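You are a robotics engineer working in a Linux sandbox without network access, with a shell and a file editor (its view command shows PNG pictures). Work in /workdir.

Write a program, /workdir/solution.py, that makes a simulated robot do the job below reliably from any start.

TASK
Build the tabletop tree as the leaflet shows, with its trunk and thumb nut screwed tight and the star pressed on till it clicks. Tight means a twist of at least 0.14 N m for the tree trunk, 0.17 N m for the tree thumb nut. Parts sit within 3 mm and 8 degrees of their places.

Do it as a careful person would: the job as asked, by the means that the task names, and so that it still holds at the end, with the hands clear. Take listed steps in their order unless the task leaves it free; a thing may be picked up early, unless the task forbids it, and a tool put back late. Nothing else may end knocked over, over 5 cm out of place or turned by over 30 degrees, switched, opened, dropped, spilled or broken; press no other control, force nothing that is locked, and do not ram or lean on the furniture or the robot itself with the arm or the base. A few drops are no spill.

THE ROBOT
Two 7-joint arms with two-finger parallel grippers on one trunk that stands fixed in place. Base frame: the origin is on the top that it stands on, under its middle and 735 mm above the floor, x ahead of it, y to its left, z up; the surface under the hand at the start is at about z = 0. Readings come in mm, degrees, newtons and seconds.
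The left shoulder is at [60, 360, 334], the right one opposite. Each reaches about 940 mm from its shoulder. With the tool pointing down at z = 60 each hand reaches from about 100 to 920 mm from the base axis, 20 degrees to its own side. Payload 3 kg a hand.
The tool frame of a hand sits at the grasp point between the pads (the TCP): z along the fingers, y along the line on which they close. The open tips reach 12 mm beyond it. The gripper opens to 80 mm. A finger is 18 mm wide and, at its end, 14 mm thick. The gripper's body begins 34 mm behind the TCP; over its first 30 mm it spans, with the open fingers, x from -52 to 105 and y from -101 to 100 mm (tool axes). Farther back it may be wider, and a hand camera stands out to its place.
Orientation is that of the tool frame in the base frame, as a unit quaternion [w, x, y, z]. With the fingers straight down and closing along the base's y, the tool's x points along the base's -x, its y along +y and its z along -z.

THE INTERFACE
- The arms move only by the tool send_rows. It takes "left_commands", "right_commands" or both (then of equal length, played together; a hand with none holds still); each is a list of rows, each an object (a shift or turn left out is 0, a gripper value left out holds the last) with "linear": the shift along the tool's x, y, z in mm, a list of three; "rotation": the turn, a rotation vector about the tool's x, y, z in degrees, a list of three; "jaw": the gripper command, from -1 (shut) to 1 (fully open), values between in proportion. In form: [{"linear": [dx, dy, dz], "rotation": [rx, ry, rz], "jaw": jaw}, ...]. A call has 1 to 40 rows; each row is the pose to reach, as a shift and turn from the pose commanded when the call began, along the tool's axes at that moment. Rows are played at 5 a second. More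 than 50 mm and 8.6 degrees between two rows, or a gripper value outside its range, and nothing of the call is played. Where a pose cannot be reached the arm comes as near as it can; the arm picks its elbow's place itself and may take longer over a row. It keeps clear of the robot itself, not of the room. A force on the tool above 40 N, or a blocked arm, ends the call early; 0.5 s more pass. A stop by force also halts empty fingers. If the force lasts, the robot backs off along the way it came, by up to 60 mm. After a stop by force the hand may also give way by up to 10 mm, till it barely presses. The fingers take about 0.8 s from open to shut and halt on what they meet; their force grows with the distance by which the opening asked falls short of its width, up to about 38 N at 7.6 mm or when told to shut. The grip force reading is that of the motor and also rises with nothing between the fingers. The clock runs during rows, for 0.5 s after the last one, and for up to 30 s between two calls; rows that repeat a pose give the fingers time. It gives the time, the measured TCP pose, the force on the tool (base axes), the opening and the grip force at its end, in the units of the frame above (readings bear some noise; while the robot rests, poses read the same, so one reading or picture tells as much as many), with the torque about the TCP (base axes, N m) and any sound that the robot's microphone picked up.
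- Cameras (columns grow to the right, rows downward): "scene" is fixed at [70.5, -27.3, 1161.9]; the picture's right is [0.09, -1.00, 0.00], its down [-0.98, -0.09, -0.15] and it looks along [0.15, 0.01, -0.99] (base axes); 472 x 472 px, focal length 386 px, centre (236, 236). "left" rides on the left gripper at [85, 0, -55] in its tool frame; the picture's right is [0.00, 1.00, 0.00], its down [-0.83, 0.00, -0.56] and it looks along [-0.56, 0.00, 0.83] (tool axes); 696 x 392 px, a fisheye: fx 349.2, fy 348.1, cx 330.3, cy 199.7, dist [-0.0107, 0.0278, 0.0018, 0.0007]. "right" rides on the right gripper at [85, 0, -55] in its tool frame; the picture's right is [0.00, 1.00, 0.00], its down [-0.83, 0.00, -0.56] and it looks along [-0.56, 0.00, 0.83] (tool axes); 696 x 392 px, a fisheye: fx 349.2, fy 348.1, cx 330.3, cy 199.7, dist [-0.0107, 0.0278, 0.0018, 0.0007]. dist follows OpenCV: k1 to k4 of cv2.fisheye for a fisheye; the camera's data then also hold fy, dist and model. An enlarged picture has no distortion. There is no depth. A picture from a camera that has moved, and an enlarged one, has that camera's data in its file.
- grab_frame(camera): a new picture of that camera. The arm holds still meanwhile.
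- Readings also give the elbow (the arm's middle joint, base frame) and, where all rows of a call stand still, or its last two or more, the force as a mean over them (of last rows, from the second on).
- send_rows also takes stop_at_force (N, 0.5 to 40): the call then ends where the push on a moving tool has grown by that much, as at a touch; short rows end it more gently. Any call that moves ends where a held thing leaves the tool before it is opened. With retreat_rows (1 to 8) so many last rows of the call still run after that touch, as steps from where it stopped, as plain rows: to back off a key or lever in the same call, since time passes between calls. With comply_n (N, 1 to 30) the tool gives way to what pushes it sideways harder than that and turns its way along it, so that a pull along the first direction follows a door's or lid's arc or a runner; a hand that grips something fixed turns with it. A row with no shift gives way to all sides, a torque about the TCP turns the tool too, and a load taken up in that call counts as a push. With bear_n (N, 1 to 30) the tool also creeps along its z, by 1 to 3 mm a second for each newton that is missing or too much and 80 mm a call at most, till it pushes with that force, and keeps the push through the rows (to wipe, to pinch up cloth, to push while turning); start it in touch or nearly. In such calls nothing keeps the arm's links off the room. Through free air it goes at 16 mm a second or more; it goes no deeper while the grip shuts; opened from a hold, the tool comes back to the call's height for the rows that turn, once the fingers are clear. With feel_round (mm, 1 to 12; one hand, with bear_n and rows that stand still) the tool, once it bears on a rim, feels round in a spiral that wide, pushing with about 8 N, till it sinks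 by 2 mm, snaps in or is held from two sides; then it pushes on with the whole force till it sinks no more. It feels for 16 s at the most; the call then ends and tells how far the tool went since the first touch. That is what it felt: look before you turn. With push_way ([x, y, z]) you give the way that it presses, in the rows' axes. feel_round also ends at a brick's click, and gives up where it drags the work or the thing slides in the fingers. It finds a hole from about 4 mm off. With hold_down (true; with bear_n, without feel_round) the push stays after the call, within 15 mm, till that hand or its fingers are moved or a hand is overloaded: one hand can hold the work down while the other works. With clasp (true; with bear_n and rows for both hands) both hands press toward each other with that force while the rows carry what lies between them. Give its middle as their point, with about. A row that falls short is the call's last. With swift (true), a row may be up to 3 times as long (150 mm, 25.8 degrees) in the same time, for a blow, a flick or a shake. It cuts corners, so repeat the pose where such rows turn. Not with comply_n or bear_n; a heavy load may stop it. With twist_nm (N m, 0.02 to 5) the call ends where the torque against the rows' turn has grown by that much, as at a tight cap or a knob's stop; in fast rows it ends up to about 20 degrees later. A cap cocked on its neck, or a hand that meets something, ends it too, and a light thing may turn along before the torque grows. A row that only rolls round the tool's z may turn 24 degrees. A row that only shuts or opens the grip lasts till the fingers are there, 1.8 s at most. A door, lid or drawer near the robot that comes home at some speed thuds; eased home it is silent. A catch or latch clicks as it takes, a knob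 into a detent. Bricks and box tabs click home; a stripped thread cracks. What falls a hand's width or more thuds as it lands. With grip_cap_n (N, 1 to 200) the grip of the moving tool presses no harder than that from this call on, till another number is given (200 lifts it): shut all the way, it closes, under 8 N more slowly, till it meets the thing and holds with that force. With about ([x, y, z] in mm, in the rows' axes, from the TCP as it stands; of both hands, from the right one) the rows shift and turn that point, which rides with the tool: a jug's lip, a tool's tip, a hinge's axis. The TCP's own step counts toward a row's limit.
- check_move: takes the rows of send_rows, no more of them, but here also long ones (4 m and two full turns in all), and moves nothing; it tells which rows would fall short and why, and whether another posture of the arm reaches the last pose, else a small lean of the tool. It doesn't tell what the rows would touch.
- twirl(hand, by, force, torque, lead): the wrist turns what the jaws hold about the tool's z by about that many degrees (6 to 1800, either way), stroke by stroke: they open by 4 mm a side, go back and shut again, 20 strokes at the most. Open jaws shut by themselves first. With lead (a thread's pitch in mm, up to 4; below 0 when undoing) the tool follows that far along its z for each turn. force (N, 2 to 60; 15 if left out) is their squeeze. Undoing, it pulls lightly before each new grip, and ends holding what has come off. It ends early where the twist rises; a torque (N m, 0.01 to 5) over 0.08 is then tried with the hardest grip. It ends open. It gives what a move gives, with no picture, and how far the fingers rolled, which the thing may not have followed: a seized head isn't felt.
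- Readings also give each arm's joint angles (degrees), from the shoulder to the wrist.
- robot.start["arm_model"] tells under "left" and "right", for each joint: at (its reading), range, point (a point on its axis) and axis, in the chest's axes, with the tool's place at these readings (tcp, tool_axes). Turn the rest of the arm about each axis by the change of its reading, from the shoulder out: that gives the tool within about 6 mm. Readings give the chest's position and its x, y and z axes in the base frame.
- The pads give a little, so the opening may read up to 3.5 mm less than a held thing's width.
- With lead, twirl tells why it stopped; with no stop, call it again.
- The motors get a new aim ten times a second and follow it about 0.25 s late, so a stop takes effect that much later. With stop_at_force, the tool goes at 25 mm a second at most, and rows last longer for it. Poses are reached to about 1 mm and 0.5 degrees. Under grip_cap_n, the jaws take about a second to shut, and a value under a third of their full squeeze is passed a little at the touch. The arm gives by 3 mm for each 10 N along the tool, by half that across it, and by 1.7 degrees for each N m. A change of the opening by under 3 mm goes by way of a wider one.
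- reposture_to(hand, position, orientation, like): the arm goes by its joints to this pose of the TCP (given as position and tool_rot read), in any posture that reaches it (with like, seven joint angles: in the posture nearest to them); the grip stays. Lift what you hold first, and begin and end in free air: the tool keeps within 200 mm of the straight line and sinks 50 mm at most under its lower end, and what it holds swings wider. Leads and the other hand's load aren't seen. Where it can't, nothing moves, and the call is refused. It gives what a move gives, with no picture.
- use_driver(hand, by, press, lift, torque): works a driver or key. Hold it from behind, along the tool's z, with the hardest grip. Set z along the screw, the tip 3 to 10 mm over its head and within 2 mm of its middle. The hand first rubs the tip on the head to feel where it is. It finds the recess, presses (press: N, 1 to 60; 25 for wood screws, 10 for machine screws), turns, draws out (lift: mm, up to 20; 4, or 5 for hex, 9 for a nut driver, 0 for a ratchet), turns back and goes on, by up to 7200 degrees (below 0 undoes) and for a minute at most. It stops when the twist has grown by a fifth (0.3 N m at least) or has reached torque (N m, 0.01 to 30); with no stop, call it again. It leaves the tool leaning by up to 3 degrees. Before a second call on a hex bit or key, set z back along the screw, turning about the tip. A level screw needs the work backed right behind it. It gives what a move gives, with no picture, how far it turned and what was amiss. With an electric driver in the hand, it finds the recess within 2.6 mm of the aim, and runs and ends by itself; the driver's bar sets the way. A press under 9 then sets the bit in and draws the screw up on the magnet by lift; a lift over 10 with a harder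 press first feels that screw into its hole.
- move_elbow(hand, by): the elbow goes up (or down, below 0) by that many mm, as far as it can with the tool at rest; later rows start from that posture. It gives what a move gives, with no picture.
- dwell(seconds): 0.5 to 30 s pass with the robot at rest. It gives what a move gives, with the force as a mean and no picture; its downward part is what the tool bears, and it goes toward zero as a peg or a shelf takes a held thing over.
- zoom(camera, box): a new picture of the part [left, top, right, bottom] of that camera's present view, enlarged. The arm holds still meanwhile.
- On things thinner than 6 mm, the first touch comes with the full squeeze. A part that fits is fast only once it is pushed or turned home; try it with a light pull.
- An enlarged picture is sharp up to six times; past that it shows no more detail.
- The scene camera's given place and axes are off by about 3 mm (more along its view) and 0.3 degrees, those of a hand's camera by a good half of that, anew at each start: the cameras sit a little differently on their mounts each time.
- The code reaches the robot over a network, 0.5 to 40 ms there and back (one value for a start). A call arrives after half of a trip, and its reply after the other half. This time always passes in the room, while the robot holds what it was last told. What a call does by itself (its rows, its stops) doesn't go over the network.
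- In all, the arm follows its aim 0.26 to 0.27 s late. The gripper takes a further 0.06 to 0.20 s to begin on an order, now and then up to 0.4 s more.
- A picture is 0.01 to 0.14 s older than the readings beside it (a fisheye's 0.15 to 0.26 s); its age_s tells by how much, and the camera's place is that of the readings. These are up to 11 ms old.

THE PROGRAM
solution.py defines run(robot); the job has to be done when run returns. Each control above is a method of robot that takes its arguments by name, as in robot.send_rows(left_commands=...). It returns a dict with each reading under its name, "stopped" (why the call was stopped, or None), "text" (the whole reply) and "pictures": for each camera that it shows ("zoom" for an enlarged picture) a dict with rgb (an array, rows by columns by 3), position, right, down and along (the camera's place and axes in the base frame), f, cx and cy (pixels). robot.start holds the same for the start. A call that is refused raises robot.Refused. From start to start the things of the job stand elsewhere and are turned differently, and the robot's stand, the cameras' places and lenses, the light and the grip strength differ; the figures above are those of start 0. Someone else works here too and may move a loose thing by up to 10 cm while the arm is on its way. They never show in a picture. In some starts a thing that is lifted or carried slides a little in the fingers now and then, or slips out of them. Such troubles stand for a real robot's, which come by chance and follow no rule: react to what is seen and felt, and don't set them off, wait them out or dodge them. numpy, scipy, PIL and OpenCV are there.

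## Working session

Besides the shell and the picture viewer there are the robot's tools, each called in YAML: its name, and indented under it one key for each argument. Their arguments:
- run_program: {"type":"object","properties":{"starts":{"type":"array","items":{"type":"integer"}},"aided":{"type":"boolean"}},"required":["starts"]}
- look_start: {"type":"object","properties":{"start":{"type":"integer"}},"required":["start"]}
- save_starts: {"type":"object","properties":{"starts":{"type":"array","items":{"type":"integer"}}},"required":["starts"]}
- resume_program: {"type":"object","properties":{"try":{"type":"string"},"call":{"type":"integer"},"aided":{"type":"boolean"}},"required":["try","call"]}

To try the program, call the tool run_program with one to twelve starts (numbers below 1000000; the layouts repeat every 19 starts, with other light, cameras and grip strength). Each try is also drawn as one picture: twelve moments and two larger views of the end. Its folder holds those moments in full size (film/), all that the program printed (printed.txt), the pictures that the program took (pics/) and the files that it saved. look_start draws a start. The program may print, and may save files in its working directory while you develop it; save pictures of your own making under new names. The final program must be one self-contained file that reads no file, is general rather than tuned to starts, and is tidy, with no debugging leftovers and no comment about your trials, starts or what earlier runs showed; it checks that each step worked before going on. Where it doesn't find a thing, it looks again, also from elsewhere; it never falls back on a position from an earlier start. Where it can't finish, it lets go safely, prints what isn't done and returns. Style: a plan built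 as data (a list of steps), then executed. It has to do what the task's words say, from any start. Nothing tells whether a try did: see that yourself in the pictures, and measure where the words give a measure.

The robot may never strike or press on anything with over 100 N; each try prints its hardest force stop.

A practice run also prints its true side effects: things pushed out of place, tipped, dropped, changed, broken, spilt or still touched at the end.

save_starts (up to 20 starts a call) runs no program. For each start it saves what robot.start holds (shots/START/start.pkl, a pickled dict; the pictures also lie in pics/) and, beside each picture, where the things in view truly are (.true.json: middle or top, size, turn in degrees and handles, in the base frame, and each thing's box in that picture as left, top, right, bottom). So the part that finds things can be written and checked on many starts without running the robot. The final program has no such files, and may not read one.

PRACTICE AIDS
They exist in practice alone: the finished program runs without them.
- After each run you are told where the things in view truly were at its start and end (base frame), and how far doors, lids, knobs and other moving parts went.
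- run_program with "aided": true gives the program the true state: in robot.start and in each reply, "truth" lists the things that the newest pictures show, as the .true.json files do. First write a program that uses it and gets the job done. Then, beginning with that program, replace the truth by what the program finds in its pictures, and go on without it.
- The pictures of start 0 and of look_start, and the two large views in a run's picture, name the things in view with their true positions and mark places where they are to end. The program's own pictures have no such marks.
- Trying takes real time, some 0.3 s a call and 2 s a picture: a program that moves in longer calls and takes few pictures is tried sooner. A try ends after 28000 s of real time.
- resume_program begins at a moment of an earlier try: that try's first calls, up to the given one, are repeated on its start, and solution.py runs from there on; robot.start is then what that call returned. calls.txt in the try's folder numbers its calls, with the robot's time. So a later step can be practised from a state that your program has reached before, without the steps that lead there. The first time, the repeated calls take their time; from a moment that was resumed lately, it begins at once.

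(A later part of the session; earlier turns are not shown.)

```bash
cd /workdir && nproc && cat tmp/mock.py && (for l in 1 15 17; do (timeout 400 python3 tmp/mock.py $l > tmp/mock_$l.txt 2>&1 &) ; done); cat build.py; cat src/a_geometry.py src/f_arm.py
```

```text
2
"""dry run with a kinematic robot and no vision: catches python errors, limits, wall and self contact"""
exec(open('/workdir/tw.py').read())
def follow(R,q,pose,n=3):
    for _ in range(n):
        T,p,a=R.forward(q); J=np.hstack([np.cross(np.radians(a),origin(T)-p)/4,a]).T
        e=np.r_[(origin(pose)-origin(T))/4,untwist(pose@inv(T))[3:]]
        if norm(e)<0.05: break
        d=J.T@np.linalg.solve(J@J.T+1e-3*np.eye(6),e); q=q+d/max(1,abs(d).max()/15)
    return q
RANGE=np.array(st['arm_model']['left']['range'])
def who():
    f=sys._getframe(); N=[]
    while f: N.append(f.f_code.co_name); f=f.f_back
    return '<'.join(n for n in N if n not in('who','note','check','send_rows','call','play','move','<module>','reposture_to','carry_out','__enter__','__exit__'))
class Mock:
    class Refused(Exception): pass
    def __init__(s):
        s.start=st; s.r={k:v for k,v in st.items() if k!='pictures'}; s.P={}; s.t=0; s.calls=0; s.J=None; s.q={h:np.array(st[h+'_joint angles']) for h in('left','right')}; s.worst={}; s.body={}; s.swings=0
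    def note(s,key,v,extra=''):
        if v<s.worst.get(key,(1e9,))[0]: s.worst[key]=(round(float(v)),who()+' '+s.part+extra)
    def check(s,h,q):
        a=s.J.arms[h=='right']; T,p,ax=a.reach.forward(q); s.q[h]=q
        m=np.minimum(q-RANGE[:,0],RANGE[:,1]-q); s.note('limit',m.min(),' j%d'%(m.argmin()+1))
        s.note('q6',abs(q[5]))
        if h=='left': s.note('wall',s.wall-max(p[3,1]+55*abs(ax[3,1])+62,p[4,1]+60))
        s.body[h]=np.vstack([np.linspace(p[0],p[3],5),np.linspace(p[3],p[4],6),np.linspace(p[6]-107*T[:3,2],origin(T)-34*T[:3,2],5)])
        if len(s.body)==2 and 'hand_over' not in who(): s.note('arms',norm(s.body['left'][:,None]-s.body['right']).min())
        return T
    def out(s,h,P,stopped=None):
        s.calls+=1; s.t+=0.6; s.P[h]=P; r=dict(s.r); r[h+'_position']=origin(P).tolist(); r[h+'_tool_rot']=np.roll(Rotation.from_matrix(P[:3,:3]).as_quat(),1).tolist()
        r[h+'_joint angles']=s.q[h].tolist(); r[h+'_wrist_force']=[0,0,8*('press_star' in who())]; r[h+'_ft_torque']=[0,0,0.3]
        r[h+'_elbow']=s.J.arms[h=='right'].reach.forward(s.q[h])[1][3].tolist(); r['stopped']=stopped; r['text']='heard: snap'; s.r=r; return r
    def pose(s,h): return s.P.get(h,s.J.arms[h=='right'].pose)
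    def send_rows(s,**k):
        h='left' if 'left_commands' in k else 'right'; R=k[h+'_commands']; P0=s.pose(h); assert 0<len(R)<=40; prev=P0; s.t+=0.2*len(R); a=s.J.arms[h=='right']
        for P in [P0@twist(r['linear']+r['rotation']) for r in R]:
            d=untwist(inv(prev)@P); assert norm(d[:3])<50 and norm(d[3:])<8.6,d; prev=P
            T=s.check(h,follow(a.reach,s.q[h],P)); s.note('-miss',-norm(origin(T)-origin(P)))
        if 'jaw' in R[-1]:
            g=(R[-1]['jaw']+1)*40; f=sys._getframe(3); s.r[h+'_finger_gap']=f.f_locals['width'] if f.f_code.co_name=='grip' else g
        stop='torque' if 'twist_nm' in k or (k.get('stop_at_force') and s.r[h+'_finger_gap']==0) else None
        return s.out(h,prev,stop)
    def reposture_to(s,hand,position,orientation,like):
        s.t+=3; s.swings+=1; a=s.J.arms[hand=='right']; T=np.array([s.check(hand,q) for q in np.linspace(s.q[hand],like,12)]); p=T[:,:3,3]
        s.note('-sink',p[:,2].min()-min(p[0,2],p[-1,2])); s.note('-bow',-norm(np.cross(p-p[0],unit(p[-1]-p[0]))).max())
        sp=s.J.space(); s.note('-air',-sp.headroom(a,T).max()); s.note('-hit',-sp.hand_lifts(T,[s.r[hand+'_finger_gap']]*12)[2].max().clip(0))
        return s.out(hand,make_pose(Rotation.from_quat(np.roll(orientation,-1)).as_matrix(),position))
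    def twirl(s,hand,by,**k): s.r[hand+'_finger_gap']+=8; s.t+=by/16; return s.out(hand,s.pose(hand))
    def dwell(s,seconds): s.t+=0.5; return dict(s.r,stopped=None)
Arm.look=lambda *a:fake(*a) if os.environ.get('WATCH') else None
World.sight=lambda s,arm,part,tool:s.stereo(arm,part,tool,12)
World.sight_tip=lambda s,arm,tool:s.stereo(arm,Thing(ROD_TIP if s.on_rod(s.parts[0]) else STUD,s.seat(s.parts[0])),tool,14,s.parts[0])
_sh=World.sight_held
def fake(arm,*a):
    return View(dict(rgb=np.zeros((696,696,3),np.uint8)+90,f=600,cx=348,cy=348),arm.camera,arm.pose,arm.riders(arm.pose))
def sh(s,arm):
    if not arm.part.lopsided or not os.environ.get('WATCH'): return
    w=s.other(arm); tip=Thing(ROD_TIP,s.seat(s.parts[0])); grip,held=arm.riders(arm.pose)
    eye=Eye(w.camera,w.pose,[grip,Thing(HAND,arm.pose)]+w.riders(w.pose))
    balls=arm.reach.solve(arm.pose[None])[2][0]; e=origin(eye.pose)
    gap=lambda p:norm(np.cross(balls-e,unit(p-e))).min()
    print('    %s %s pitch %.0f tip %.2f (%.0f) held %.2f (%.0f) dist %.0f side %.0f'%(who()[:12],arm.part.name,untwist(arm.hold.tool@inv(pointing(0,0)))[4],eye.share(tip.shape,tip.pose,[held]),gap(origin(tip.pose)+(0,0,190)),eye.share(held.shape,held.pose),gap(held.middle),norm(e-held.middle),np.degrees(np.arcsin(abs(unit(e-held.middle)@held.pose[:3,0])))))
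    if os.environ['WATCH']=='2': w.skew=np.eye(4); _sh(s,arm)
World.sight_held=sh
BAD=set(map(int,os.environ.get('BAD','').split()))
def fr(s,part,*a):
    i=s.parts.index(part); part.pose=s.seat(part)
    if i in s.bad: s.bad.remove(i); part.pose=up(max(3,part.rim-27)*(i%2),part.pose@turn(z=20))
    return True
World.find_on_rod=fr
def lf(s,*a):
    print('   look_for')
    for p,pose in zip(s.parts,s.first):
        if p.pose is None and p not in [a.part for a in s.arms]: p.pose=pose
World.look_for=lf
Arm.zoom=lambda *a:None
for nm in ('clear_around','relocate','hand_over'):
    def w(f,nm):
        def g(s,part,*a):
            if (not a or a[0]) and nm!='relocate': print('   ',nm,part.name,part.middle.round(),a and origin(a[0].pose).round())
            return f(s,part,*a)
        return g
    setattr(Job,nm,w(getattr(Job,nm),nm))
if os.environ.get('NOCHOOSE'): Job.choose=lambda *a:None
if __name__=='__main__':
  for n in sys.argv[1:]:
    W=world(int(n)); plan=make_plan(); M=Mock(); J=M.J=Job(M,[p[1] for p in plan]); J.floor,J.fixtures,J.base=W.floor,W.fixtures,W.base; M.wall=J.base.pose[1,3]+695; J.bad=set(BAD)
    for a,b in zip(J.parts,W.parts): a.pose=b.pose
    if n=='17': p=J.parts[11]; p.pose=shift(139,63,0)@turn(z=-78)@p.rests[1]
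    J.first=[p.pose for p in J.parts]
    t0=time.time(); print('layout',n); M.part='survey'
    for sv in SURVEYS: J.survey(sv)
    for step in plan:
        M.part=step[1].name
        if not J.carry_out(*step): print('FAILED',step[1].name); step[1].placed=True; step[1].pose=J.seat(step[1])
    J.withdraw(); print('  sim %.0f'%M.t,'calls',M.calls,'swings',M.swings,'cpu %.0f'%(time.time()-t0))
    LIM={'q6':4,'limit':8,'wall':15,'arms':175,'-miss':-2,'-sink':-35,'-bow':-170,'-air':-15,'-hit':-1}
    print('  ',{k:v[0] for k,v in M.worst.items()})
    for k,v in M.worst.items():
        if v[0]<LIM[k]: print('    ',k,v,flush=True)
"""python3 build.py [final | key=value ...]  (script=FILE, state=FILE, stop=N)"""
import sys,glob
src=''.join(open(f).read() for f in sorted(glob.glob('/workdir/src/[a-z]_*.py')))
if sys.argv[1:]!=['final']:
    cfg=dict(a.split('=',1) for a in sys.argv[1:])
    if 'script' in cfg: cfg['script']=open(cfg['script']).read()
    if 'stop' in cfg: cfg['stop']=int(cfg['stop'])
    src+="\n\n_run = run\ndef run(robot):\n    import sys; sys.path.insert(0,'/workdir'); import devlog\n    devlog.main(globals(),robot,%r)\n"%cfg
compile(src,'solution.py','exec'); open('/workdir/solution.py','w').write(src); print(len(src.split('\n')),'lines')
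"""Builds the tabletop tree with two arms, from the pictures of the hand cameras.

Lengths are in mm, angles in degrees, poses are 4 x 4 matrices in the base frame.
"""
import collections
import contextlib
import functools
import itertools
import re
from dataclasses import dataclass, field, replace

import cv2
import numpy as np
from scipy.spatial import ConvexHull
from scipy.spatial.transform import Rotation

# ---------------------------------------------------------------- poses


def make_pose(axes, place):
    pose = np.eye(4)
    pose[:3, :3], pose[:3, 3] = axes, place
    return pose


def shift(x=0.0, y=0.0, z=0.0):
    return make_pose(np.eye(3), (x, y, z))


def twist(step):
    """The pose of a shift and a rotation vector, given as six numbers."""
    return make_pose(cv2.Rodrigues(np.radians(np.array(step[3:], float)))[0], step[:3])


def untwist(pose):
    return np.r_[pose[:3, 3], Rotation.from_matrix(pose[:3, :3]).as_rotvec(degrees=True)]


def turn(x=0.0, y=0.0, z=0.0):
    return twist([0, 0, 0, x, y, z])


def inv(pose):
    return make_pose(pose[:3, :3].T, -pose[:3, :3].T @ pose[:3, 3])


def apply(pose, points):
    return np.asarray(points, float) @ pose[:3, :3].T + pose[:3, 3]


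def origin(pose):
    return pose[:3, 3].copy()


def heading(pose):
    return np.degrees(np.arctan2(pose[1, 0], pose[0, 0]))


def lean(pose):
    return np.degrees(np.arccos(np.clip(pose[2, 2], -1, 1)))


def wrap(angle, period=360):
    return (angle + period / 2) % period - period / 2


def first(item):
    return item[0]


def norm(vectors):
    return np.sqrt(np.einsum("...i,...i", vectors, vectors))


def unit(vectors):
    return vectors / (norm(vectors)[..., None] + 1e-12)


def pointing(yaw, pitch):
    """Fingers down, the camera behind them as seen along yaw. Pitch raises the camera."""
    return turn(z=yaw) @ turn(y=180 + pitch)


# ---------------------------------------------------------------- an arm


def up(height, pose):
    return shift(z=height) @ pose


def straight(start, goal, step=ROW_SHIFT):
    """Poses a row apart on the straight way to the goal."""
    change, count = untwist(inv(start) @ goal), max(1, int(np.ceil(rows_between(start, goal, step) - 0.01)))
    return [start @ twist(change * (i + 1) / count) for i in range(count)]


class Arm:
    """One arm with its hand, its camera, and the part that it holds."""

    def __init__(self, robot, side):
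        self.robot, self.side, self.reading = robot, side, robot.start
        self.reach = Reach(robot.start["arm_model"][side], robot.start["chest position"])
        self.camera = Camera(robot.start["pictures"][side], self.pose)
        self.aim, self.doubt = self.pose, 1.0  # the commanded pose, as far as it is known
        self.part = self.hold = None
        self.skew = shift()  # the shift that sets right what the camera sees of the tree when the arm is parked
        self.still = self.clicked = False

    def read(self, name):
        return np.array(self.reading[f"{self.side}_{name}"], float)

    @property
    def pose(self):
        return make_pose(Rotation.from_quat(np.roll(self.read("tool_rot"), -1)).as_matrix(), self.read("position"))

    def riders(self, tool):
        """The fingers, and the part in them if there is one, at a pose of the tool."""
        riders = [Thing(fingers(round(float(self.read("finger_gap")))), tool)]
        return riders + [Thing(self.part.shape, tool @ inv(self.hold.tool))] if self.part else riders

    def call(self, control, goal=None, **options):
        """Uses a control of the robot and tells why it was stopped, if it was."""
        try:
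            self.reading = getattr(self.robot, control)(**options)
        except self.robot.Refused as refusal:
            self.reading = self.robot.dwell(seconds=0.5)
            self.aim = self.pose
            raise Trouble(f"{control} was refused: {refusal}")
        self.still = control == "dwell"
        self.clicked |= bool(re.search("heard.*(snap|click)", self.reading["text"]))
        if goal is not None and not self.reading["stopped"]:
            self.aim, self.doubt = goal, self.doubt + 0.02 + rows_between(self.aim, goal, 150) ** 2 / 4
        elif not self.still:
            self.aim, self.doubt = self.pose, 0.25
        if self.part and self.read("finger_gap") < max(self.hold.width - 6, self.hold.width / 3):
            name, self.part = self.part.name, None
            raise Trouble(f"the {name} has left the fingers")
        return self.reading["stopped"]

    def rows(self, poses, opening=None):
        jaw = {} if opening is None else {"jaw": float(np.clip(opening / 40 - 1, -1, 1))}
        steps = (untwist(inv(self.aim) @ pose).tolist() for pose in poses)
        return {f"{self.side}_commands": [{"linear": step[:3], "rotation": step[3:], **jaw} for step in steps]}

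    def play(self, poses, opening=None, step=ROW_SHIFT, **options):
        """Moves through poses on straight lines, and tells whether something stopped it."""
        poses = [pose for ends in zip([self.aim, *poses], poses) for pose in straight(*ends, step)]
        while True:
            far = [i for i, pose in enumerate(poses) if norm(untwist(inv(self.aim) @ pose)[3:]) > 150]
            count = min(40, len(poses), *far)
            if self.call("send_rows", poses[count - 1], **self.rows(poses[:count], opening), **options):
                return True
            if rows_between(self.pose, poses[count - 1], 12) > 1:
                self.aim = self.pose
                raise Trouble(f"the {self.side} hand fell short")
            if count == len(poses):
                return False
            poses = straight(self.aim, poses[count], step) + poses[count + 1:]

    def move(self, *poses, opening=None):
        """Moves through free air and comes to rest, where the measured pose corrects the commanded one."""
        if self.play([*poses, poses[-1]], opening):
            raise Trouble(f"the {self.side} arm was stopped: {self.reading['stopped']}")
        if norm(self.read("wrist_force")) < 2.5:
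            miss = untwist(inv(self.aim) @ self.pose)
            gain = 1 if norm(miss[:3]) > 2.5 else self.doubt / (self.doubt + 0.25)
            self.aim, self.doubt = self.aim @ twist(gain * miss), 0.25 * gain

    def feel(self, goal, force, step):
        """Moves in short rows till the goal or a touch, and tells whether there was one."""
        way = unit(origin(goal) - origin(self.aim))
        touched = self.play([goal], step=step, stop_at_force=force)
        if touched and "row's line" in self.reading["text"]:
            self.aim = shift(*way * (way @ (origin(self.pose) - origin(goal)))) @ goal
        return touched

    def bear(self, poses, force, **options):
        """Moves through poses while pressing down, and keeps pressing. Tells whether something stopped it."""
        stopped = self.play(poses, bear_n=force, hold_down=True, push_way=(-self.aim[2, :3]).tolist(), **options)
        self.doubt = 9
        return stopped

    def glide(self, *corners, opening=None):
        """Moves on straight lines, and pauses at each corner so as not to cut it."""
        corners = [b for a, b in zip([self.aim, *corners], corners) if rows_between(a, b) > 0.02]
        if corners or opening is not None:
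            self.move(*np.repeat(corners or [self.aim], 2, 0)[:-1], opening=opening)

    def swing(self, goal):
        """Goes by the joints, in stages over which the tool keeps near a straight line."""
        start, end = self.read("joint angles"), self.reach.posture(goal)
        for angles in np.linspace(start, end, int(abs(end - start)[:6].max() / 55) + 2)[1:]:
            pose = self.reach.forward(angles)[0]
            if self.call("reposture_to", hand=self.side, position=origin(pose).tolist(), like=angles.tolist(),
                         orientation=np.roll(Rotation.from_matrix(pose[:3, :3]).as_quat(), 1).tolist()):
                raise Trouble(f"the {self.side} arm was stopped: {self.reading['stopped']}")

    def free_glide(self, start, goal, space):
        """The start and the goal, raised so that the straight way between them is free."""
        way = np.array([start, *straight(start, goal)])
        lifts = space.headroom(self, way) if space and rows_between(start, goal) > 0.01 else 0
        level = np.where(lifts > 1, way[:, 2, 3] + lifts, 0).max()
        return [up(max(0, level - end[2, 3]), end) for end in (start, goal)]

    def free_swing(self, start, goal, space):
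        """The start and the goal, raised so that the way by the joints between them is free."""
        ends = [start, goal]
        while space:
            a, b = self.reach.posture(ends[0], self.read("joint angles")), self.reach.posture(ends[1])
            way = [self.reach.forward(angles)[0] for angles in np.linspace(a, b, 8 + int(abs(b - a).max() / 4))]
            lifts = space.headroom(self, np.array(way))
            if lifts.max() < 2:
                break
            nearer = int(2 * lifts.argmax() >= len(way))
            ends[nearer] = up(lifts.max() + 6, ends[nearer])
        return ends

    def raise_elbow(self):
        sag = self.reach.solve(self.aim[None])[2][0, -1, 2] - self.read("elbow")[2]
        if sag > 60:
            with contextlib.suppress(Trouble):
                self.call("move_elbow", hand=self.side, by=float(sag))

    def travel(self, goal, space=None, opening=None):
        """Goes up, over what stands in the way, and down to the goal. Long ways go by the joints."""
        self.raise_elbow()
        if rows_between(self.aim, goal) < 3:
            return self.glide(*self.free_glide(self.aim, goal, space), goal, opening=opening)
        leaving = self.free_glide(self.aim, self.reach.handy(self.aim), space)
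        coming = self.free_glide(self.reach.handy(goal), goal, space)
        start, end = self.free_swing(leaving[1], coming[0], space)
        self.glide(*leaving, start)
        for _ in range(3):  # the way by the joints depends on where the arm has put its elbow meanwhile
            start, end = self.free_swing(self.aim, end, space)
            self.glide(start)
        self.swing(end)
        self.glide(*coming, goal, opening=opening)

    def jaws(self, opening):
        self.call("send_rows", self.aim, **self.rows([self.aim], opening))

    def grip(self, width):
        """Shuts the fingers on something that is expected to be so wide."""
        self.jaws(0)
        if not max(width - 4.5, width / 2) < self.read("finger_gap") < width + 2:
            raise Trouble(f"the fingers shut to {self.read('finger_gap')} mm, not on {width:.0f} mm")

    def let_go(self, margin=10):
        self.part = None
        self.jaws(self.read("finger_gap") + margin)

    def twirl(self, by, lead):
        """Spins what is between the fingers and leaves it, then rolls back. Tells whether the twist stopped it."""
        wrist, self.part = self.read("joint angles")[6], None
        try:
            return self.call("twirl", hand=self.side, by=by, force=20, lead=lead)
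        except Trouble:
            self.let_go()
            raise
        finally:
            back = self.reach.side * (self.read("joint angles")[6] - wrist)
            self.glide(*(self.aim @ turn(z=angle) for angle in np.linspace(0, back, 3)))

    def zoom(self, box):
        if not self.still:
            self.call("dwell", seconds=0.5)
        picture = self.robot.zoom(camera=self.side, box=[int(v) for v in box])["pictures"]["zoom"]
        return View(picture, self.camera, self.pose, self.riders(self.pose))

    def look(self, thing, margin):
        """An enlarged picture of a thing and the margin around it."""
        points = apply(thing.pose, thing.shape.corners)[:, None] + grid(1, 1, 0, step=1) * margin
        pixels = self.camera.pixels(apply(inv(Eye(self.camera, self.pose, ()).pose), points.reshape(-1, 3)))
        low, high = pixels.min(0).clip(0, self.camera.size), pixels.max(0).clip(0, self.camera.size)
        half = np.clip((high - low).max() / 2, 50, self.camera.size.min() / 2)
        middle = ((low + high) / 2).clip(half, self.camera.size - half)
        return self.zoom([*(middle - half), *(middle + half)])

    def calibrate(self):
        """Finds how the camera really sits on the hand, from the open fingers. Tells whether it could."""
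        self.camera.fix = np.eye(4)
        views = [self.zoom(box) for box in ((110, 262, 240, 392), (430, 262, 560, 392))]
        for view in views:
            view.screens = []
        eye, tool = views[0].pose, views[0].tool
        rough = search(OPEN_PADS, [tool], views, grid(8, 8, 6, step=0.8) @ eye[:3, :3].T)[0][1]
        start = inv(eye) @ tool @ inv(rough) @ eye
        step = adjust(OPEN_PADS, views, lambda x, view: eye @ inv(start @ twist(x)) @ inv(eye) @ tool,
                      (2, 2, 2, 0.1, 0.1, 0.3), (2, 1.5, 1, 0.6, 0.4, 0.3))
        self.camera.fix = start @ twist(step)
        return agreement(OPEN_PADS, tool, views) > 0.65
```

```bash
cd /workdir && cat src/g_world.py
```

```text
# ---------------------------------------------------------------- what is known of the table

# Where the left camera is, and its heading, in each survey. The right one mirrors it.
SURVEYS = [[(490, 230, 0), (250, 230, 0)], [(430, 40, -25), (330, 330, -60), (560, 200, -100)],
           [(380, 120, 70), (420, -60, -110), (300, 200, 40)]]
HALVES = [(70, 0, 335, 280), (325, 0, 590, 280)]


class World:
    """The arms, and the poses of all things as last seen. A pose that is not known is None."""

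    def __init__(self, robot, parts):
        self.arms, self.parts = [Arm(robot, "left"), Arm(robot, "right")], parts
        self.base = Thing(BASE, None, "base", "wood", resting(BASE, UPRIGHT))
        self.fixtures = [Thing(MAST, UPRIGHT), *(Thing(COLUMN, shift(*arm.reach.shoulder[:2])) for arm in self.arms)]
        self.floor, self.surveys = None, itertools.cycle(SURVEYS)

    def things(self, without=None):
        return [thing for thing in [*self.fixtures, self.base, *self.parts] if thing.pose is not None and thing is not without]

    @property
    def due(self):
        return next((part for part in self.parts if not part.placed), None)

    def space(self, without=None):
        return self.floor and Space(self.things(without), self.floor)

    def other(self, arm):
        return self.arms[arm is self.arms[0]]

    def park(self, arm):
        rest = shift(330, 370 * arm.reach.side, 700) @ pointing(0, 0)
        if rows_between(arm.pose, rest) > 1:
            arm.travel(rest, self.space())

    def clear_for(self, arm):
        self.park(self.other(arm))

    def survey(self, spots):
        """Pictures of the whole table. The first ones also serve to calibrate the cameras."""
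        views = []
        for arm in self.arms:
            self.clear_for(arm)
            own, ready = [], self.floor is not None
            for x, y, yaw in spots:
                tool = pointing(yaw * arm.reach.side, 24)
                arm.travel(shift(x, y * arm.reach.side, 520) @ shift(*-apply(tool, origin(arm.camera.mount))) @ tool,
                           self.space(), None if arm.part else 80)
                ready = ready or arm.calibrate()
                own += [arm.zoom(box) for box in HALVES]
            if self.floor is None:
                arm.camera.wood = wood_tint(own[arm.side == "right"::2])
            views += own
        return views

    def look_for(self, *wanted):
        """Surveys the table, from further places if need be, till the wanted things are found."""
        held, due = [arm.part for arm in self.arms], self.due
        for spots in itertools.islice(self.surveys, len(SURVEYS)):
            views = self.survey(spots)
            if self.floor is None:
                self.floor = Floor(views)
                self.fixtures.append(Thing(LEAFLET, find_leaflet(views, self.floor)))
            loose, moved = [part for part in self.parts if not part.placed and part not in held], 0
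            if self.on_rod(self.parts[0]):
                moved = self.find_tree(views)
            else:
                loose.append(self.base)
            for thing in loose:
                self.confirm(thing, views)
            for thorough in (False, True):
                find([thing for thing in loose if thing.pose is None], views, self.floor, self.things(), thorough)
                if due in loose and due.offered and due.pose is None and self.base.pose is not None:
                    self.find_on_rod(due, views)
            missing = [thing for thing in wanted if thing.pose is None and thing not in held]
            if moved > 15 or not (missing or self.on_rod(due)):
                self.check_top(views, moved > 15)
            if not missing:
                return
        if self.base in missing or due in missing:
            raise Trouble(f"the {missing[0].name} is not to be seen")

    def confirm(self, thing, views):
        """Finds a thing's pose anew where it was, and forgets it if the views show that it is not there."""
        if thing is not self.base and self.on_rod(thing):
            thing.pose = None
        if thing.pose is not None:
            others = self.things(thing)
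            plain = [view for view in views if view.share(thing.shape, thing.pose, others) > 0.75]
            plain = sorted(plain, key=lambda view: -view.scale(thing.middle))[:2]
            if plain:
                score, pose = max((settle(thing, thing.pose, [view], self.floor, others) for view in plain), key=first)
                thing.pose = pose if score > FOUND else None

    def on_rod(self, thing):
        known = thing.pose is not None and self.base.pose is not None
        return known and norm((thing.middle - self.base.middle)[:2]) < 14

    def move_tree(self, change):
        for thing in [thing for thing in self.parts if self.on_rod(thing)] + [self.base]:
            thing.pose = change @ thing.pose

    def tree_views(self, views):
        trunk = self.parts[0]
        return sorted(views, key=lambda view: -view.share(TRUNK, trunk.pose) * view.scale(trunk.middle))[:3]

    def find_tree(self, views):
        """Follows the tree if it has been moved, and tells how far that was."""
        shifts = grid(120, 120, 0)
        scores = sum(sweep(thing.shape, thing.pose, view, shifts)
                     for view in self.tree_views(views) for thing in (self.parts[0], self.base))
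        best = shifts[scores.argmax()]
        if norm(best) > 4:
            self.move_tree(shift(*best))
        return norm(best)

    def check_top(self, views, moved):
        """Follows a turn of the top bough: that of the whole tree if this was moved, else one to be set right."""
        for top in [part for part in self.parts if part.placed and part.lopsided][-1:]:
            turns = [self.about_rod(yaw) for yaw in range(-44, 45, 2)]
            best = search(top.shape, turns @ top.pose, self.tree_views(views), grid(3, 3, 0), self.things(top))[0][1]
            yaw = heading(best @ inv(top.pose))
            if abs(yaw) > 5 and moved:
                self.move_tree(self.about_rod(yaw))
            elif abs(yaw) > 5:
                top.pose, top.placed = self.about_rod(yaw) @ top.pose, False

    def about_rod(self, yaw):
        return self.base.pose @ turn(z=yaw) @ inv(self.base.pose)

    def seat(self, part):
        return self.base.pose @ part.seat

    def find_on_rod(self, part, views, span=200):
        """Looks for a part on the rod, at its seat or up to span above it, and tells whether it is there."""
        seat, others = self.seat(part), self.things(part)
        views = sorted(views, key=lambda view: -view.share(part.shape, seat, others))[:2]
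        yaws = range(-90, 90, 3) if len(part.twins) == 2 else [0]
        turned = [up(20 * (abs(yaw) > 15 and part.mouth > 0), seat @ turn(z=yaw)) for yaw in yaws]
        play = 12 if part.shape is COLLAR else 1.5
        shifts = grid(play, play, span / 2) + (0, 0, span / 2 - 2)
        shifts = shifts[shifts[:, 2] < BASE_TOP + TRUNK_TOP - part.seat[2, 3]]
        rough = search(part.shape, turned, views, shifts, others)[0][1]
        fits = [fit(part.shape, start, views, (2, 2, 3, 2, 2, 3), 2.5, others) for start in (seat, rough)]
        score, pose = max(((likeness(part, pose, views, others), pose) for pose in fits), key=lambda item: item[0])
        if score > FOUND:
            part.pose = pose
        return score > FOUND

    def stereo(self, arm, thing, tool, margin, without=None):
        """Two pictures of a thing, from places to either side of a pose of the tool."""
        space, others = self.space(), self.things(without or thing)
        across = unit(tool[:3, 1] * (1, 1, 0))
        along, views = np.cross(across, (0, 0, 1)), []
        for side in sorted((-1, 1), key=lambda side: side * across @ (origin(tool) - origin(arm.pose))):
            offsets = [side * a * across + b * along for a in (20, 40, 60, 85) for b in (0, -35, 35, -70, 70)]
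            tools = np.array([shift(*offset) @ tool for offset in offsets])
            tools[:, 2, 3] += space.headroom(arm, tools)
            shares = [Eye(arm.camera, pose, arm.riders(pose)).share(thing.shape, thing.pose, others) for pose in tools]
            detours = norm(tools[:, :3, 3] - origin(tool) - side * 45 * across)
            costs = space.rate(arm.reach, tools, arm.read("finger_gap"), rises=[0])[0]
            best = np.argmax(np.array(shares) - detours / 500 - np.minimum(costs / 20, 5))
            arm.travel(tools[best], space)
            views.append(arm.look(thing, margin))
        return views

    def sight(self, arm, part, tool):
        """Finds a loose part anew from close by, in another rest if it does not lie as it seemed."""
        def best(poses, shifts):
            return settle(part, search(part.shape, poses, views, shifts, others)[0][1], views, self.floor, others)

        views, others = self.stereo(arm, part, tool, 12), self.things(part)
        centre, ground = shift(*part.middle), shift(*part.middle[:2], self.floor.at(part.middle) % CLUTTER_TOP)
        found = [best([centre @ turn(z=yaw) @ inv(centre) @ part.pose for yaw in (0, -3, 3, -6, 6)], grid(10, 10, 6))]
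        if found[0][0] < 0.62:
            turns = [ground @ turn(z=heading(part.pose) + yaw) for yaw in range(0, 360, 4)]
            found += [best(turns @ rest, grid(14, 14, 0)) for rest in part.rests]
        score, pose = max(found, key=first)
        part.pose = pose if score > FOUND else None
        if part.pose is None:
            raise Trouble(f"the {part.name} is not where it was")

    def sight_tip(self, arm, tool):
        """Finds the tip that the held part goes on, and with it the tree."""
        trunk = self.parts[0]
        self.move_tree(shift(z=self.floor.at(self.base.middle) % CLUTTER_TOP - self.base.pose[2, 3]))
        tip = Thing(ROD_TIP if self.on_rod(trunk) else STUD, self.seat(trunk))
        views = self.stereo(arm, tip, tool, 14, trunk)
        others = self.things(trunk)
        tiles = [shift(*tile) @ tip.pose for tile in grid(12, 12, 0, step=6)]
        starts = [tip.pose] + [pose for _, pose in search(tip.shape, tiles, views, grid(3, 3, 0, step=0.75), others)[:6]]
        fits = [fit(tip.shape, start, views, (2, 2, 1, 0.01, 0.01, 0.01), 1.5, others) for start in starts]
        top = [part for part in self.parts if part.placed][-1:]
        found = []
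        for change in (shift(*origin(pose) - origin(tip.pose)) for pose in fits):
            own = min(agreement(tip.shape, change @ tip.pose, [view], others) for view in views)
            below = sum(agreement(part.shape, change @ part.pose, views, self.things(part)) for part in top)
            found.append((own + below - (0.04 + 0.08 * len(top)) * (norm(origin(change)) > 2.5), own, change))
        _, own, change = max(found, key=first)
        if own < 0.38:
            raise Trouble("the tree is not where it was")
        self.move_tree(change)

    def watch(self, arm):
        """Pictures of a held part from the parked hand, set right by the rod's tip: one, or none if it cannot tell."""
        watcher, tip = self.other(arm), Thing(ROD_TIP, self.seat(self.parts[0]))
        grip, held = arm.riders(arm.pose)
        eye = Eye(watcher.camera, watcher.pose, [grip, Thing(HAND, arm.pose)])
        if eye.share(tip.shape, tip.pose, [held]) > 0.85:
            view = watcher.look(tip, 14)
            view.screens = [*eye.screens, held]
            rough = search(tip.shape, [tip.pose], [view], grid(5, 5, 0, step=0.7) @ eye.pose[:3, :3].T)[0][1]
            seen = fit(tip.shape, rough, [view], (1, 1, 1, 0.01, 0.01, 0.01), 1.5)
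            if agreement(tip.shape, seen, [view]) > 0.4:
                watcher.skew = shift(*origin(tip.pose) - origin(seen))
        if eye.share(held.shape, held.pose) < 0.4:
            return []
        view = watcher.look(held, 25)
        view.tool, view.screens = watcher.skew @ view.tool, eye.screens
        return [view]

    def sight_held(self, arm):
        """Finds how the part sits in the fingers now. A bough shows only its end to the hand that holds it."""
        held, tool = arm.riders(arm.pose)[1], arm.pose
        views = [arm.look(held, 8)] + (self.watch(arm) if arm.part.lopsided else [])
        views[0].screens = views[0].screens[:1]
        pads, widest = tool @ shift(z=PAD), 50 if arm.part.lopsided else 24
        tipped = [tool @ pivoted(pitch) @ inv(tool) @ held.pose for pitch in range(-widest, widest + 1, 2)]
        slid = search(held.shape, tipped, views, grid(11, 0, 11, step=1) @ pads[:3, :3].T)[0][1]
        fits = [fit(held.shape, start, views, (2, 0.3, 1, 0.3, 1.5, 0.3), 2, frame=pads) for start in (held.pose, slid)]
        endwise = arm.part.lopsided and len(views) == 1
        kept, moved = (agreement(held.shape, pose, views) for pose in fits)
        moved -= 0.2 if endwise else 0.05
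        if max(kept, moved) > 0.4:
            sure = not endwise or (arm.hold.sure and kept > moved)
            arm.hold = Hold(inv(fits[int(moved > kept)]) @ tool, arm.hold.width, sure=sure)
        elif arm.part.lopsided:
            arm.hold = replace(arm.hold, sure=False)
```

```bash
cd /workdir && cat src/e_plan.py; sleep 120; tail -n 30 tmp/mock_*.txt
```

```text
# ---------------------------------------------------------------- the parts and how they can be held

UPRIGHT, ON_SIDE, UPSIDE_DOWN = np.eye(4), turn(x=90), turn(x=180)
HALF_TURNS, ALL_TURNS = [UPRIGHT, turn(z=180)], [turn(z=yaw) for yaw in range(0, 360, 15)]


@dataclass(eq=False)
class Hold:
    """The tool's pose in a part's frame, the width between the pads, and how much it is disliked."""
    tool: np.ndarray
    width: float
    cost: float = 0.0
    spare: float = 14.0
    sure: bool = True  # false once the part has moved in the fingers by an amount that could not be told
    grudges: dict = field(default_factory=collections.Counter)  # by arm, for the times that it has failed

    @property
    def opening(self):
        return min(80, self.width + self.spare)

    def clears(self, other):
        """Whether two hands can come to these holds, and leave them, without touching."""
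        points = np.vstack([HAND.skin, *both_fingers([FINGER.skin], self.opening)])
        places = [inv(other.tool @ shift(z=-a)) @ self.tool @ shift(z=-b) for a, b in ((0, 0), (0, 25), (25, 0), (50, 0))]
        return all(shape.distance(apply(place, points)) > berth
                   for place in places for shape, berth in ((fingers(round(other.opening)), 5), (HAND, 12)))


@dataclass(eq=False)
class Part(Thing):
    twins: list = None  # the turns that leave it looking the same
    holds: list = None
    seat: np.ndarray = None  # its pose on the finished tree
    mouth: float = 0.0  # the height in it at which its hole begins
    fall: float = 0.0  # how far it may be left to slide down the rod
    screwed: bool = False
    lopsided: bool = False  # held off its hole, so that it can pivot in the fingers
    fumbles: int = 0  # failed tries to grip it where it lies
    offered: bool = False  # has been brought to the rod
    placed: bool = False

    def __post_init__(self):
        self.holds = [hold for hold in self.holds if HAND.distance(apply(inv(hold.tool), self.shape.skin)) > 3]

    @property
    def rim(self):
        """How far above its seat it is when its hole meets the tip."""
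        return BASE_TOP + (STUD_TOP if self.shape is TRUNK else TRUNK_TOP) - self.seat[2, 3] - self.mouth


def holds(pinches, pitches, liked=0, roll=0):
    """Holds with the pads' middle at (x, y, z, width, cost), closing along y or along y rolled about x."""
    return [Hold(shift(x, y, z) @ turn(x=roll) @ pointing(0, pitch) @ shift(z=-PAD), width,
                 cost + abs(wrap(pitch - liked)) / 25)
            for x, y, z, width, cost in pinches for pitch in pitches]


def pivoted(pitch):
    """A turn about the line between the pads, in the tool's frame."""
    return shift(z=PAD) @ turn(y=pitch) @ shift(z=-PAD)


def crosswise(grips):
    return [replace(hold, tool=turn(z=90) @ hold.tool) for hold in grips]


def round_part(name, colour, shape, level, fall=0):
    """A ring that goes on the rod. If it has far to go, the hand leans to let the rod pass."""
    width, _, height = np.ptp(shape.corners, axis=0)
    liked, grips = 36 if fall else 0, []
    for pitch in (0, 12, 24, 36, 48, -15, -30, -42):
        lowest = 1.6 + (12 - PAD) * np.cos(np.radians(pitch)) + 9 * abs(np.sin(np.radians(pitch)))
        grips += holds([(max(0, pitch) / 15, 0, max(lowest, 0.6 * height), width, 1.5 * (abs(pitch) > 40))], [pitch], liked)
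    grips += holds([(-4, 0, 0.6 * height, width, 0), (0, 0, height / 2, width, 1)], (-50, -60, -90), liked)
    ways = [UPRIGHT, shift(z=height) @ UPSIDE_DOWN]
    rests = resting(shape, UPRIGHT, ON_SIDE)
    if shape is COLLAR:
        grips += crosswise(holds([(0, 0, 6, width, 3)], (150, 180, 210), 180))
        ways, rests = [UPRIGHT], rests + resting(shape, UPSIDE_DOWN)
    return Part(shape, None, name, colour, rests, [way @ spin for way in ways for spin in ALL_TURNS], grips,
                shift(z=level), fall=fall, screwed=not fall)


def bough(size, colour, length, level):
    shape = bough_shape(length, colour == "dark")
    offsets = [x for x in (21, 27, 33, 39, 45, 52, 59) if x <= length / 2 - 15]
    grips = holds([(-x, 0, 14.5, 14, x / 30) for x in offsets], (0, -10, -20, -30), -10)
    grips += holds([(side * x, 0, 14.5, 14, 1 + x / 30) for x in offsets[:4] for side in (-1, 1)], (15, 30), 15)
    grips += holds([(x, 0, 11.5, 14, 4) for x in (-26, 26)], (150, 180, 210), 180)
    ends = [side * x for side in (-1, 1) for x in {13, min(40, length / 2 - 29.5)}]
    for roll in (90, -90):
        grips += holds([(x, 4.5 * np.sign(-roll), 13, 26, 4) for x in ends], (-20, 0, 15, 30), 0, roll)
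    return Part(shape, None, f"{size} {colour} bough", colour, resting(shape, UPRIGHT, ON_SIDE, UPSIDE_DOWN), HALF_TURNS,
                grips, shift(z=level) @ turn(z=90 * (colour == "dark")), mouth=13 * (colour == "pale"), lopsided=True)


def trunk():
    grips = holds([(0, 0, TRUNK_TOP - 16.5, 6, 0)], [0]) + holds([(x, 0, z, 6, 2) for x in (0, -3) for z in (85, 105)], [-60])
    return Part(TRUNK, None, "trunk", "wood", resting(TRUNK, UPRIGHT, turn(x=-93.5)), ALL_TURNS, grips,
                shift(z=BASE_TOP), screwed=True)


def star():
    grips = holds([(0, 0, 31, 12, 0)], (0, 15, 30, -15, -30)) + holds([(0, 0, 31, 12, 2)], (60, -60))
    grips += crosswise(holds([(x, 0, 35, 57, 4) for x in (-6, 6)], (-60, -90, -120, 60, 90, 120)))
    return Part(STAR, None, "star", "gold", [shift(z=8)] + resting(STAR, ON_SIDE), HALF_TURNS, grips,
                shift(z=BASE_TOP + TRUNK_TOP - 10) @ turn(z=90))


# ---------------------------------------------------------------- reach and clearance

ROW_SHIFT, ROW_TURN = 45, 8


class Trouble(Exception):
    """Something went wrong that another attempt may mend."""


class Misjudged(Trouble):
    """A close look has shown that a plan does not fit. A new plan needs no new look."""


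class Reach:
    """Where an arm's elbow and wrist go, with the elbow up, and how near its joints come to their stops."""

    def __init__(self, model, chest):
        points, tcp = np.add(model["point"], chest), np.add(model["tcp"], chest)
        self.joints = list(zip(points, np.array(model["axis"]), model["at"]))
        self.tool, self.shoulder = make_pose(np.transpose(model["tool_axes"]), tcp), points[1]
        self.upper, self.fore = norm(points[3] - points[1]), norm(points[4] - points[3])
        self.back = (tcp - points[5]) @ model["tool_axes"][2]
        self.aside = norm(np.cross(tcp - points[5], model["tool_axes"][2]))
        self.kink = np.arccos(abs(unit(points[4] - points[3]) @ model["axis"][4]))
        self.side = np.sign(self.shoulder[1])
        self.rolls = np.sort(np.array(model["range"][6]) * self.side)

    def solve(self, poses):
        """For many poses: the strain (inf out of reach), the wrist's roll, and points along the arm."""
        ahead = poses[:, :3, 2]
        wrist = flange = poses[:, :3, 3] - self.back * ahead
        for _ in range(8):
            span, way = norm(wrist - self.shoulder), unit(wrist - self.shoulder)
            hinge = unit(np.cross((0, 0, 1), way))
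            bend = np.arccos(np.clip((span ** 2 + self.fore ** 2 - self.upper ** 2) / (2 * span * self.fore), -1, 1))
            link, fore = (way * np.cos(a)[:, None] + np.cross(hinge, way) * np.sin(a)[:, None]
                          for a in (bend, bend + self.kink))
            out = unit(np.cross(ahead, np.cross(fore, ahead) + 0.5 * hinge))
            wrist = flange - self.aside * out
        axis = np.cross(out, ahead)
        flex = np.degrees(np.arctan2((fore * out).sum(1), (fore * ahead).sum(1)))
        roll = np.degrees(np.arctan2(-(poses[:, :3, 1] * out).sum(1), -(poses[:, :3, 0] * out).sum(1)))
        roll = self.rolls.mean() + wrap(roll - self.rolls.mean())
        palm = np.array([flange + 140 * ahead + side * poses[:, :3, 1] for side in (-102, 102)])
        column = self.shoulder[:2] * (1, -1)
        room = np.array([(span - 218) / 77, (self.upper + self.fore - 12 - span) / 50,
                         (flex + 12) / 30, (165 - flex) / 20, (axis * hinge).sum(1) / 0.5,
                         (roll - self.rolls[0] - 14) / 20, (self.rolls[1] - 14 - roll) / 20,
                         (norm(flange[:, :2] - column) - 200) / 30, (norm(palm[..., :2] - column).min(0) - 170) / 20])
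        sound = (room > 0).all(0)
        elbow = wrist - self.fore * link
        balls = [flange + 30 * ahead, flange - 30 * ahead, wrist + 30 * axis, wrist - 30 * axis]
        balls += [wrist + (elbow - wrist) * share for share in np.linspace(0, 1, 6)]
        strain = (2 * (1 - room).clip(0) ** 2).sum(0) + (250 - span).clip(0) / 6 + abs(roll - self.rolls.mean()) / 600
        return np.where(sound, strain, np.inf), roll, np.stack(balls, 1)

    def forward(self, angles):
        """The tool's pose at these joint angles, and a point and the axis of each joint."""
        pose, points, axes = np.eye(4), [], []
        for (point, axis, rest), angle in zip(self.joints, angles):
            points.append(apply(pose, point))
            axes.append(pose[:3, :3] @ axis)
            pose = pose @ shift(*point) @ turn(*axis * (angle - rest)) @ shift(*-point)
        return pose @ self.tool, np.array(points), np.array(axes)

    def usual(self, pose):
        """Rough joint angles for a pose. The elbow is up, and tucked in where it would stand out behind the shoulder."""
        _, rolls, balls = self.solve(pose[None])
        x, y, _ = balls[0, 4] - self.shoulder
        inward = -self.side * np.degrees(np.arctan2(y, x))
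        tuck = max(inward, 0) * np.clip((400 - np.hypot(x, y)) / 200, 0, 0.7)
        return np.array([inward - tuck, 0, tuck, 120, 0, 60, rolls[0] * self.side])

    def posture(self, pose, near=None):
        """Joint angles for a pose: near the given ones if there are such, else the usual ones."""
        angles = self.usual(pose) if near is None else np.array(near)
        for _ in range(40):
            tool, points, axes = self.forward(angles)
            miss = np.r_[(origin(pose) - origin(tool)) / 4, untwist(pose @ inv(tool))[3:]]
            if norm(miss) < 0.1:
                return angles
            slopes = np.hstack([np.cross(np.radians(axes), origin(tool) - points) / 4, axes])
            slopes[2] = 0
            step = slopes @ np.linalg.solve(slopes.T @ slopes + 1e-3 * np.eye(6), miss)
            angles += step / max(1, abs(step).max() / 15)
        if near is None:
            raise Trouble("the place is out of reach")
        return self.posture(pose)

    def handy(self, pose):
        """The pose, moved sideways to where the hand can rise freely: neither near the robot nor far out."""
        if pose[2, 3] > 380:
            return pose
        pose = shift(max(0, 200 - pose[0, 3])) @ pose
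        for back, berth in ((0, 250), (self.back, 335)):
            point = apply(pose, (0, 0, -back))[:2]
            home, away = self.shoulder[:2] - point, point - abs(self.shoulder[:2]) * (1, np.sign(point[1]))
            way = unit(unit(away) + 0.8 * unit(home))
            pose = shift(*way * (np.sqrt((away @ way) ** 2 + max(0, berth ** 2 - away @ away)) - away @ way)) @ pose
        return shift(*unit(home) * max(0, norm(home) - 690)) @ pose


def rows_between(start, goal, step=ROW_SHIFT):
    change = untwist(inv(start) @ goal)
    return max(norm(change[:3]) / step, norm(change[3:]) / ROW_TURN)


class Space:
    """What an arm that comes from above has to keep clear of, as maps of heights for several berths."""
    BERTHS, COSTS, ARM = (3, 6, 11, 18), (2.5, 1.2, 0.5), 60

    def __init__(self, things, floor):
        def finer(heights):
            return np.kron(heights, np.ones((2, 2))).astype(np.float32)

        def walls(berth):
            return finer(np.where((floor.points(0)[..., :2] + berth > floor.high + (60, 0)).any(-1), 900, -99))

        def topped(tops, things):
            for thing in things:
                points = apply(thing.pose, np.vstack([thing.shape.skin, thing.shape.edges[:, 0]]))
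                np.maximum.at(tops.reshape(-1), self.cells(*points.T[:2]), points[:, 2])
            return cv2.morphologyEx(tops, cv2.MORPH_CLOSE, np.ones((5, 5)))

        def roof(tops, berth, least):
            size = 2 * round(berth / 2) + 1
            grown = cv2.dilate(tops, cv2.getStructuringElement(cv2.MORPH_ELLIPSE, (size, size)))
            return np.maximum(grown + 0.7 * berth, ground + least)

        ground = finer(floor.heights)
        robot = [thing for thing in things if thing.shape in (COLUMN, MAST)]
        low = topped(np.where(ground == CLUTTER_TOP, ground, -99), [thing for thing in things if thing not in robot])
        high = topped(np.maximum(low, walls(0)), robot)
        self.hand = [roof(high, berth, 4) for berth in self.BERTHS]
        self.tips = [roof(high, berth - 1.4, 1) for berth in self.BERTHS]
        self.arm = [np.maximum(roof(high, self.ARM, self.ARM), walls(110))]
        self.hand_air = [np.maximum(roof(low, 18, 4) + 10, CLUTTER_TOP)]
        self.arm_air = [roof(low, self.ARM, self.ARM)]

    @staticmethod
    def cells(x, y):
        rows, columns = 2 * np.array(Floor.CELLS)
        x, y = (((v - corner) / 2 + 1).astype(np.int32) for v, corner in zip((x, y), Floor.CORNER.tolist()))
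        return x.clip(0, rows - 1) * columns + y.clip(0, columns - 1)

    def under(self, roofs, x, y, z):
        """For each roof, how far each row of points has to be raised to clear it."""
        cells = self.cells(x, y)
        return np.array([(roof.take(cells) - z).max(-1) for roof in roofs])

    def lifts(self, roofs, poses, shape):
        poses = poses.astype(np.float32)
        return self.under(roofs, *(poses[:, :3, :3] @ shape.skin.T.astype(np.float32) + poses[:, :3, 3:]).swapaxes(0, 1))

    def hand_lifts(self, tools, openings):
        apart = np.tile(np.eye(4), (len(tools), 1, 1))
        apart[:, 1, 3] = np.asarray(openings) / 2
        return np.max([self.lifts(self.hand, tools, HAND)] +
                      [self.lifts(self.tips, tools @ side @ apart, FINGER) for side in HALF_TURNS], 0)

    def headroom(self, arm, tools):
        """How far each tool pose has to be raised for the arm to move sideways freely, even if its part pivots."""
        riders = [(HAND, UPRIGHT), *((FINGER, side @ shift(y=y)) for side in HALF_TURNS for y in (5, 20, 40))]
        for held in arm.riders(UPRIGHT)[1:]:
            riders += [(held.shape, pivoted(pitch) @ held.pose) for pitch in (0, -20, 20, -45, 45)[:1 + 4 * arm.part.lopsided]]
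        lifts = [self.lifts(self.hand_air, tools @ pose, shape) for shape, pose in riders]
        return np.max(lifts + [self.under(self.arm_air, *arm.reach.solve(tools)[2].transpose(2, 0, 1))], 0)[0].clip(0)

    def rate(self, reach, tools, openings, slack=0.0, rises=(0, 80, 200)):
        """The cost of coming down to each tool pose, and how far above it, up to slack, the hand has to stop."""
        costs, shorts = np.where(tools[:, 2, 2] < -0.45, 0.0, np.inf), np.zeros(len(tools))
        solved = [reach.solve(shift(z=rise) @ tools) for rise in rises]
        costs += np.max([strain for strain, _, _ in solved], 0)
        fine = np.isfinite(costs)
        lifts = self.hand_lifts(tools[fine], np.broadcast_to(openings, len(tools))[fine])
        short = np.maximum(lifts[0], self.under(self.arm, *solved[0][2][fine].transpose(2, 0, 1))[0]).clip(0)
        costs[fine] += np.where(short > slack, np.inf, np.minimum(short, 2) + short / 25 + self.COSTS @ (lifts[1:] > short))
        shorts[fine] = short
        return costs, shorts


@dataclass
class Way:
    """An arm and its hold on a part, the part's pose among its twins, and how far above that the hand stops."""
    cost: float
    arm: object
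    hold: Hold
    pose: np.ndarray = None
    short: float = 0.0
    before: object = None

    @property
    def tool(self):
        return shift(z=self.short) @ self.pose @ self.hold.tool


def ways(before, space, pose, twins, slack=2.5):
    """Goes on from earlier ways, each with its arm and hold, to a pose of the part. The cheapest comes first."""
    poses, found = pose @ np.array(twins), []
    for arm in dict.fromkeys(way.arm for way in before):
        own = [way for way in before if way.arm is arm]
        tools = (poses @ np.array([way.hold.tool for way in own])[:, None]).reshape(-1, 4, 4)
        openings = np.repeat([way.hold.opening for way in own], len(poses))
        costs, shorts = (v.reshape(len(own), -1) for v in space.rate(arm.reach, tools, openings, slack))
        found += [Way(way.cost + costs[i, best], arm, way.hold, poses[best], shorts[i, best], way)
                  for i, (way, best) in enumerate(zip(own, costs.argmin(1)))]
    return cheapest_first(found)


def cheapest_first(found):
    return sorted((way for way in found if np.isfinite(way.cost)), key=lambda way: way.cost)


def swung_ways(before, space, part):
    """Ways to take a part with the fingers at an angle to it, so that it swings into line as they shut."""
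    found = []
    for way, skew in itertools.product(before, (0, 20, 40, 60)):
        grip, poses = shift(*origin(way.hold.tool @ shift(z=PAD))), []
        height = apply(part.pose, part.shape.corners)[:, 2].max() - (part.pose @ grip)[2, 3]
        for twin, side in itertools.product(part.twins, {-skew, skew}):
            pads = shift(*origin(part.pose @ twin @ grip))
            swing = pads @ np.array([turn(z=yaw) for yaw in np.linspace(0, side, 5)]) @ inv(pads) @ part.pose @ twin
            if space.lifts(space.hand[:1], swing[1:], part.shape).max() < 12:
                poses += [swing[-1] @ grip @ turn(x=roll) @ inv(grip) for roll in (0, -18, 18)]
        if poses:
            slant = np.radians(skew)
            hold = replace(way.hold, spare=way.hold.width * (1 / np.cos(slant) - 1) + 18 * np.tan(slant) + 16)
            found += ways([Way(way.cost + 1 + skew / 20, way.arm, hold)], space, UPRIGHT, poses, np.clip(height - 1, 2, 10.5))
    return found


def meeting(takes, seatings):
    """The best way for the other hand to take a part over in the air, each hand coming from its own side."""
    poses = np.array([make_pose(axes, (400, 0, 420)) for axes in Rotation.create_group("I").as_matrix()])
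    poses = np.vstack([poses @ twist([0, 0, 0, *off]) for off in grid(16, 16, 16, step=16)])

    def strains(way):
        tools = poses @ way.hold.tool
        across, down = -way.arm.reach.side * tools[:, 1, 2], -tools[:, 2, 2]
        return np.where((across > 0.5) & (down > 0.15), way.cost + way.arm.reach.solve(tools)[0] - down, np.inf)

    pairs = itertools.product(*([(way, strains(way)) for way in group] for group in (takes, seatings)))
    found = [Way((a + b).min(), taker.arm, taker.hold, poses[(a + b).argmin()], before=giver)
             for (giver, a), (taker, b) in pairs if giver.arm is not taker.arm]
    return next((way for way in cheapest_first(found) if way.hold.clears(way.before.hold)), None)


def least(found):
    return found[0].cost if found else np.inf


==> tmp/mock_1.txt <==
layout 1
  sim 1313 calls 569 swings 125 cpu 117
   {'limit': 3, 'q6': 2, '-sink': -13, '-bow': -107, '-air': -6, '-hit': 0, 'wall': 146, 'arms': 213, '-miss': 0}
     limit (3, 'glide<travel<stereo<<lambda><bring<thread bead j4')
     q6 (2, 'feel<take<relocate<g<make_room trunk')

==> tmp/mock_15.txt <==
layout 15
  sim 1244 calls 525 swings 130 cpu 106
   {'limit': -3, 'q6': 5, '-sink': 0, '-bow': -122, '-air': -2, '-hit': 0, 'wall': 146, 'arms': 206, '-miss': 0}
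     limit (-3, 'jaws<grip<take<fetch<bring<thread long pale bough j7')

==> tmp/mock_17.txt <==
layout 17
Traceback (most recent call last):
  File "/workdir/tmp/mock.py", line 95, in <module>
    if not J.carry_out(*step): print('FAILED',step[1].name); step[1].placed=True; step[1].pose=J.seat(step[1])
           ~~~~~~~~~~~^^^^^^^
  File "<string>", line 2080, in carry_out
  File "<string>", line 1919, in thread
  File "<string>", line 1819, in bring
  File "<string>", line 1678, in fetch
  File "/workdir/tmp/mock.py", line 81, in g
    return f(s,part,*a)
  File "<string>", line 1665, in relocate
  File "<string>", line 1792, in set_down
  File "<string>", line 1248, in travel
  File "<string>", line 1244, in raise_elbow
  File "<string>", line 1146, in call
AttributeError: 'Mock' object has no attribute 'move_elbow'
```

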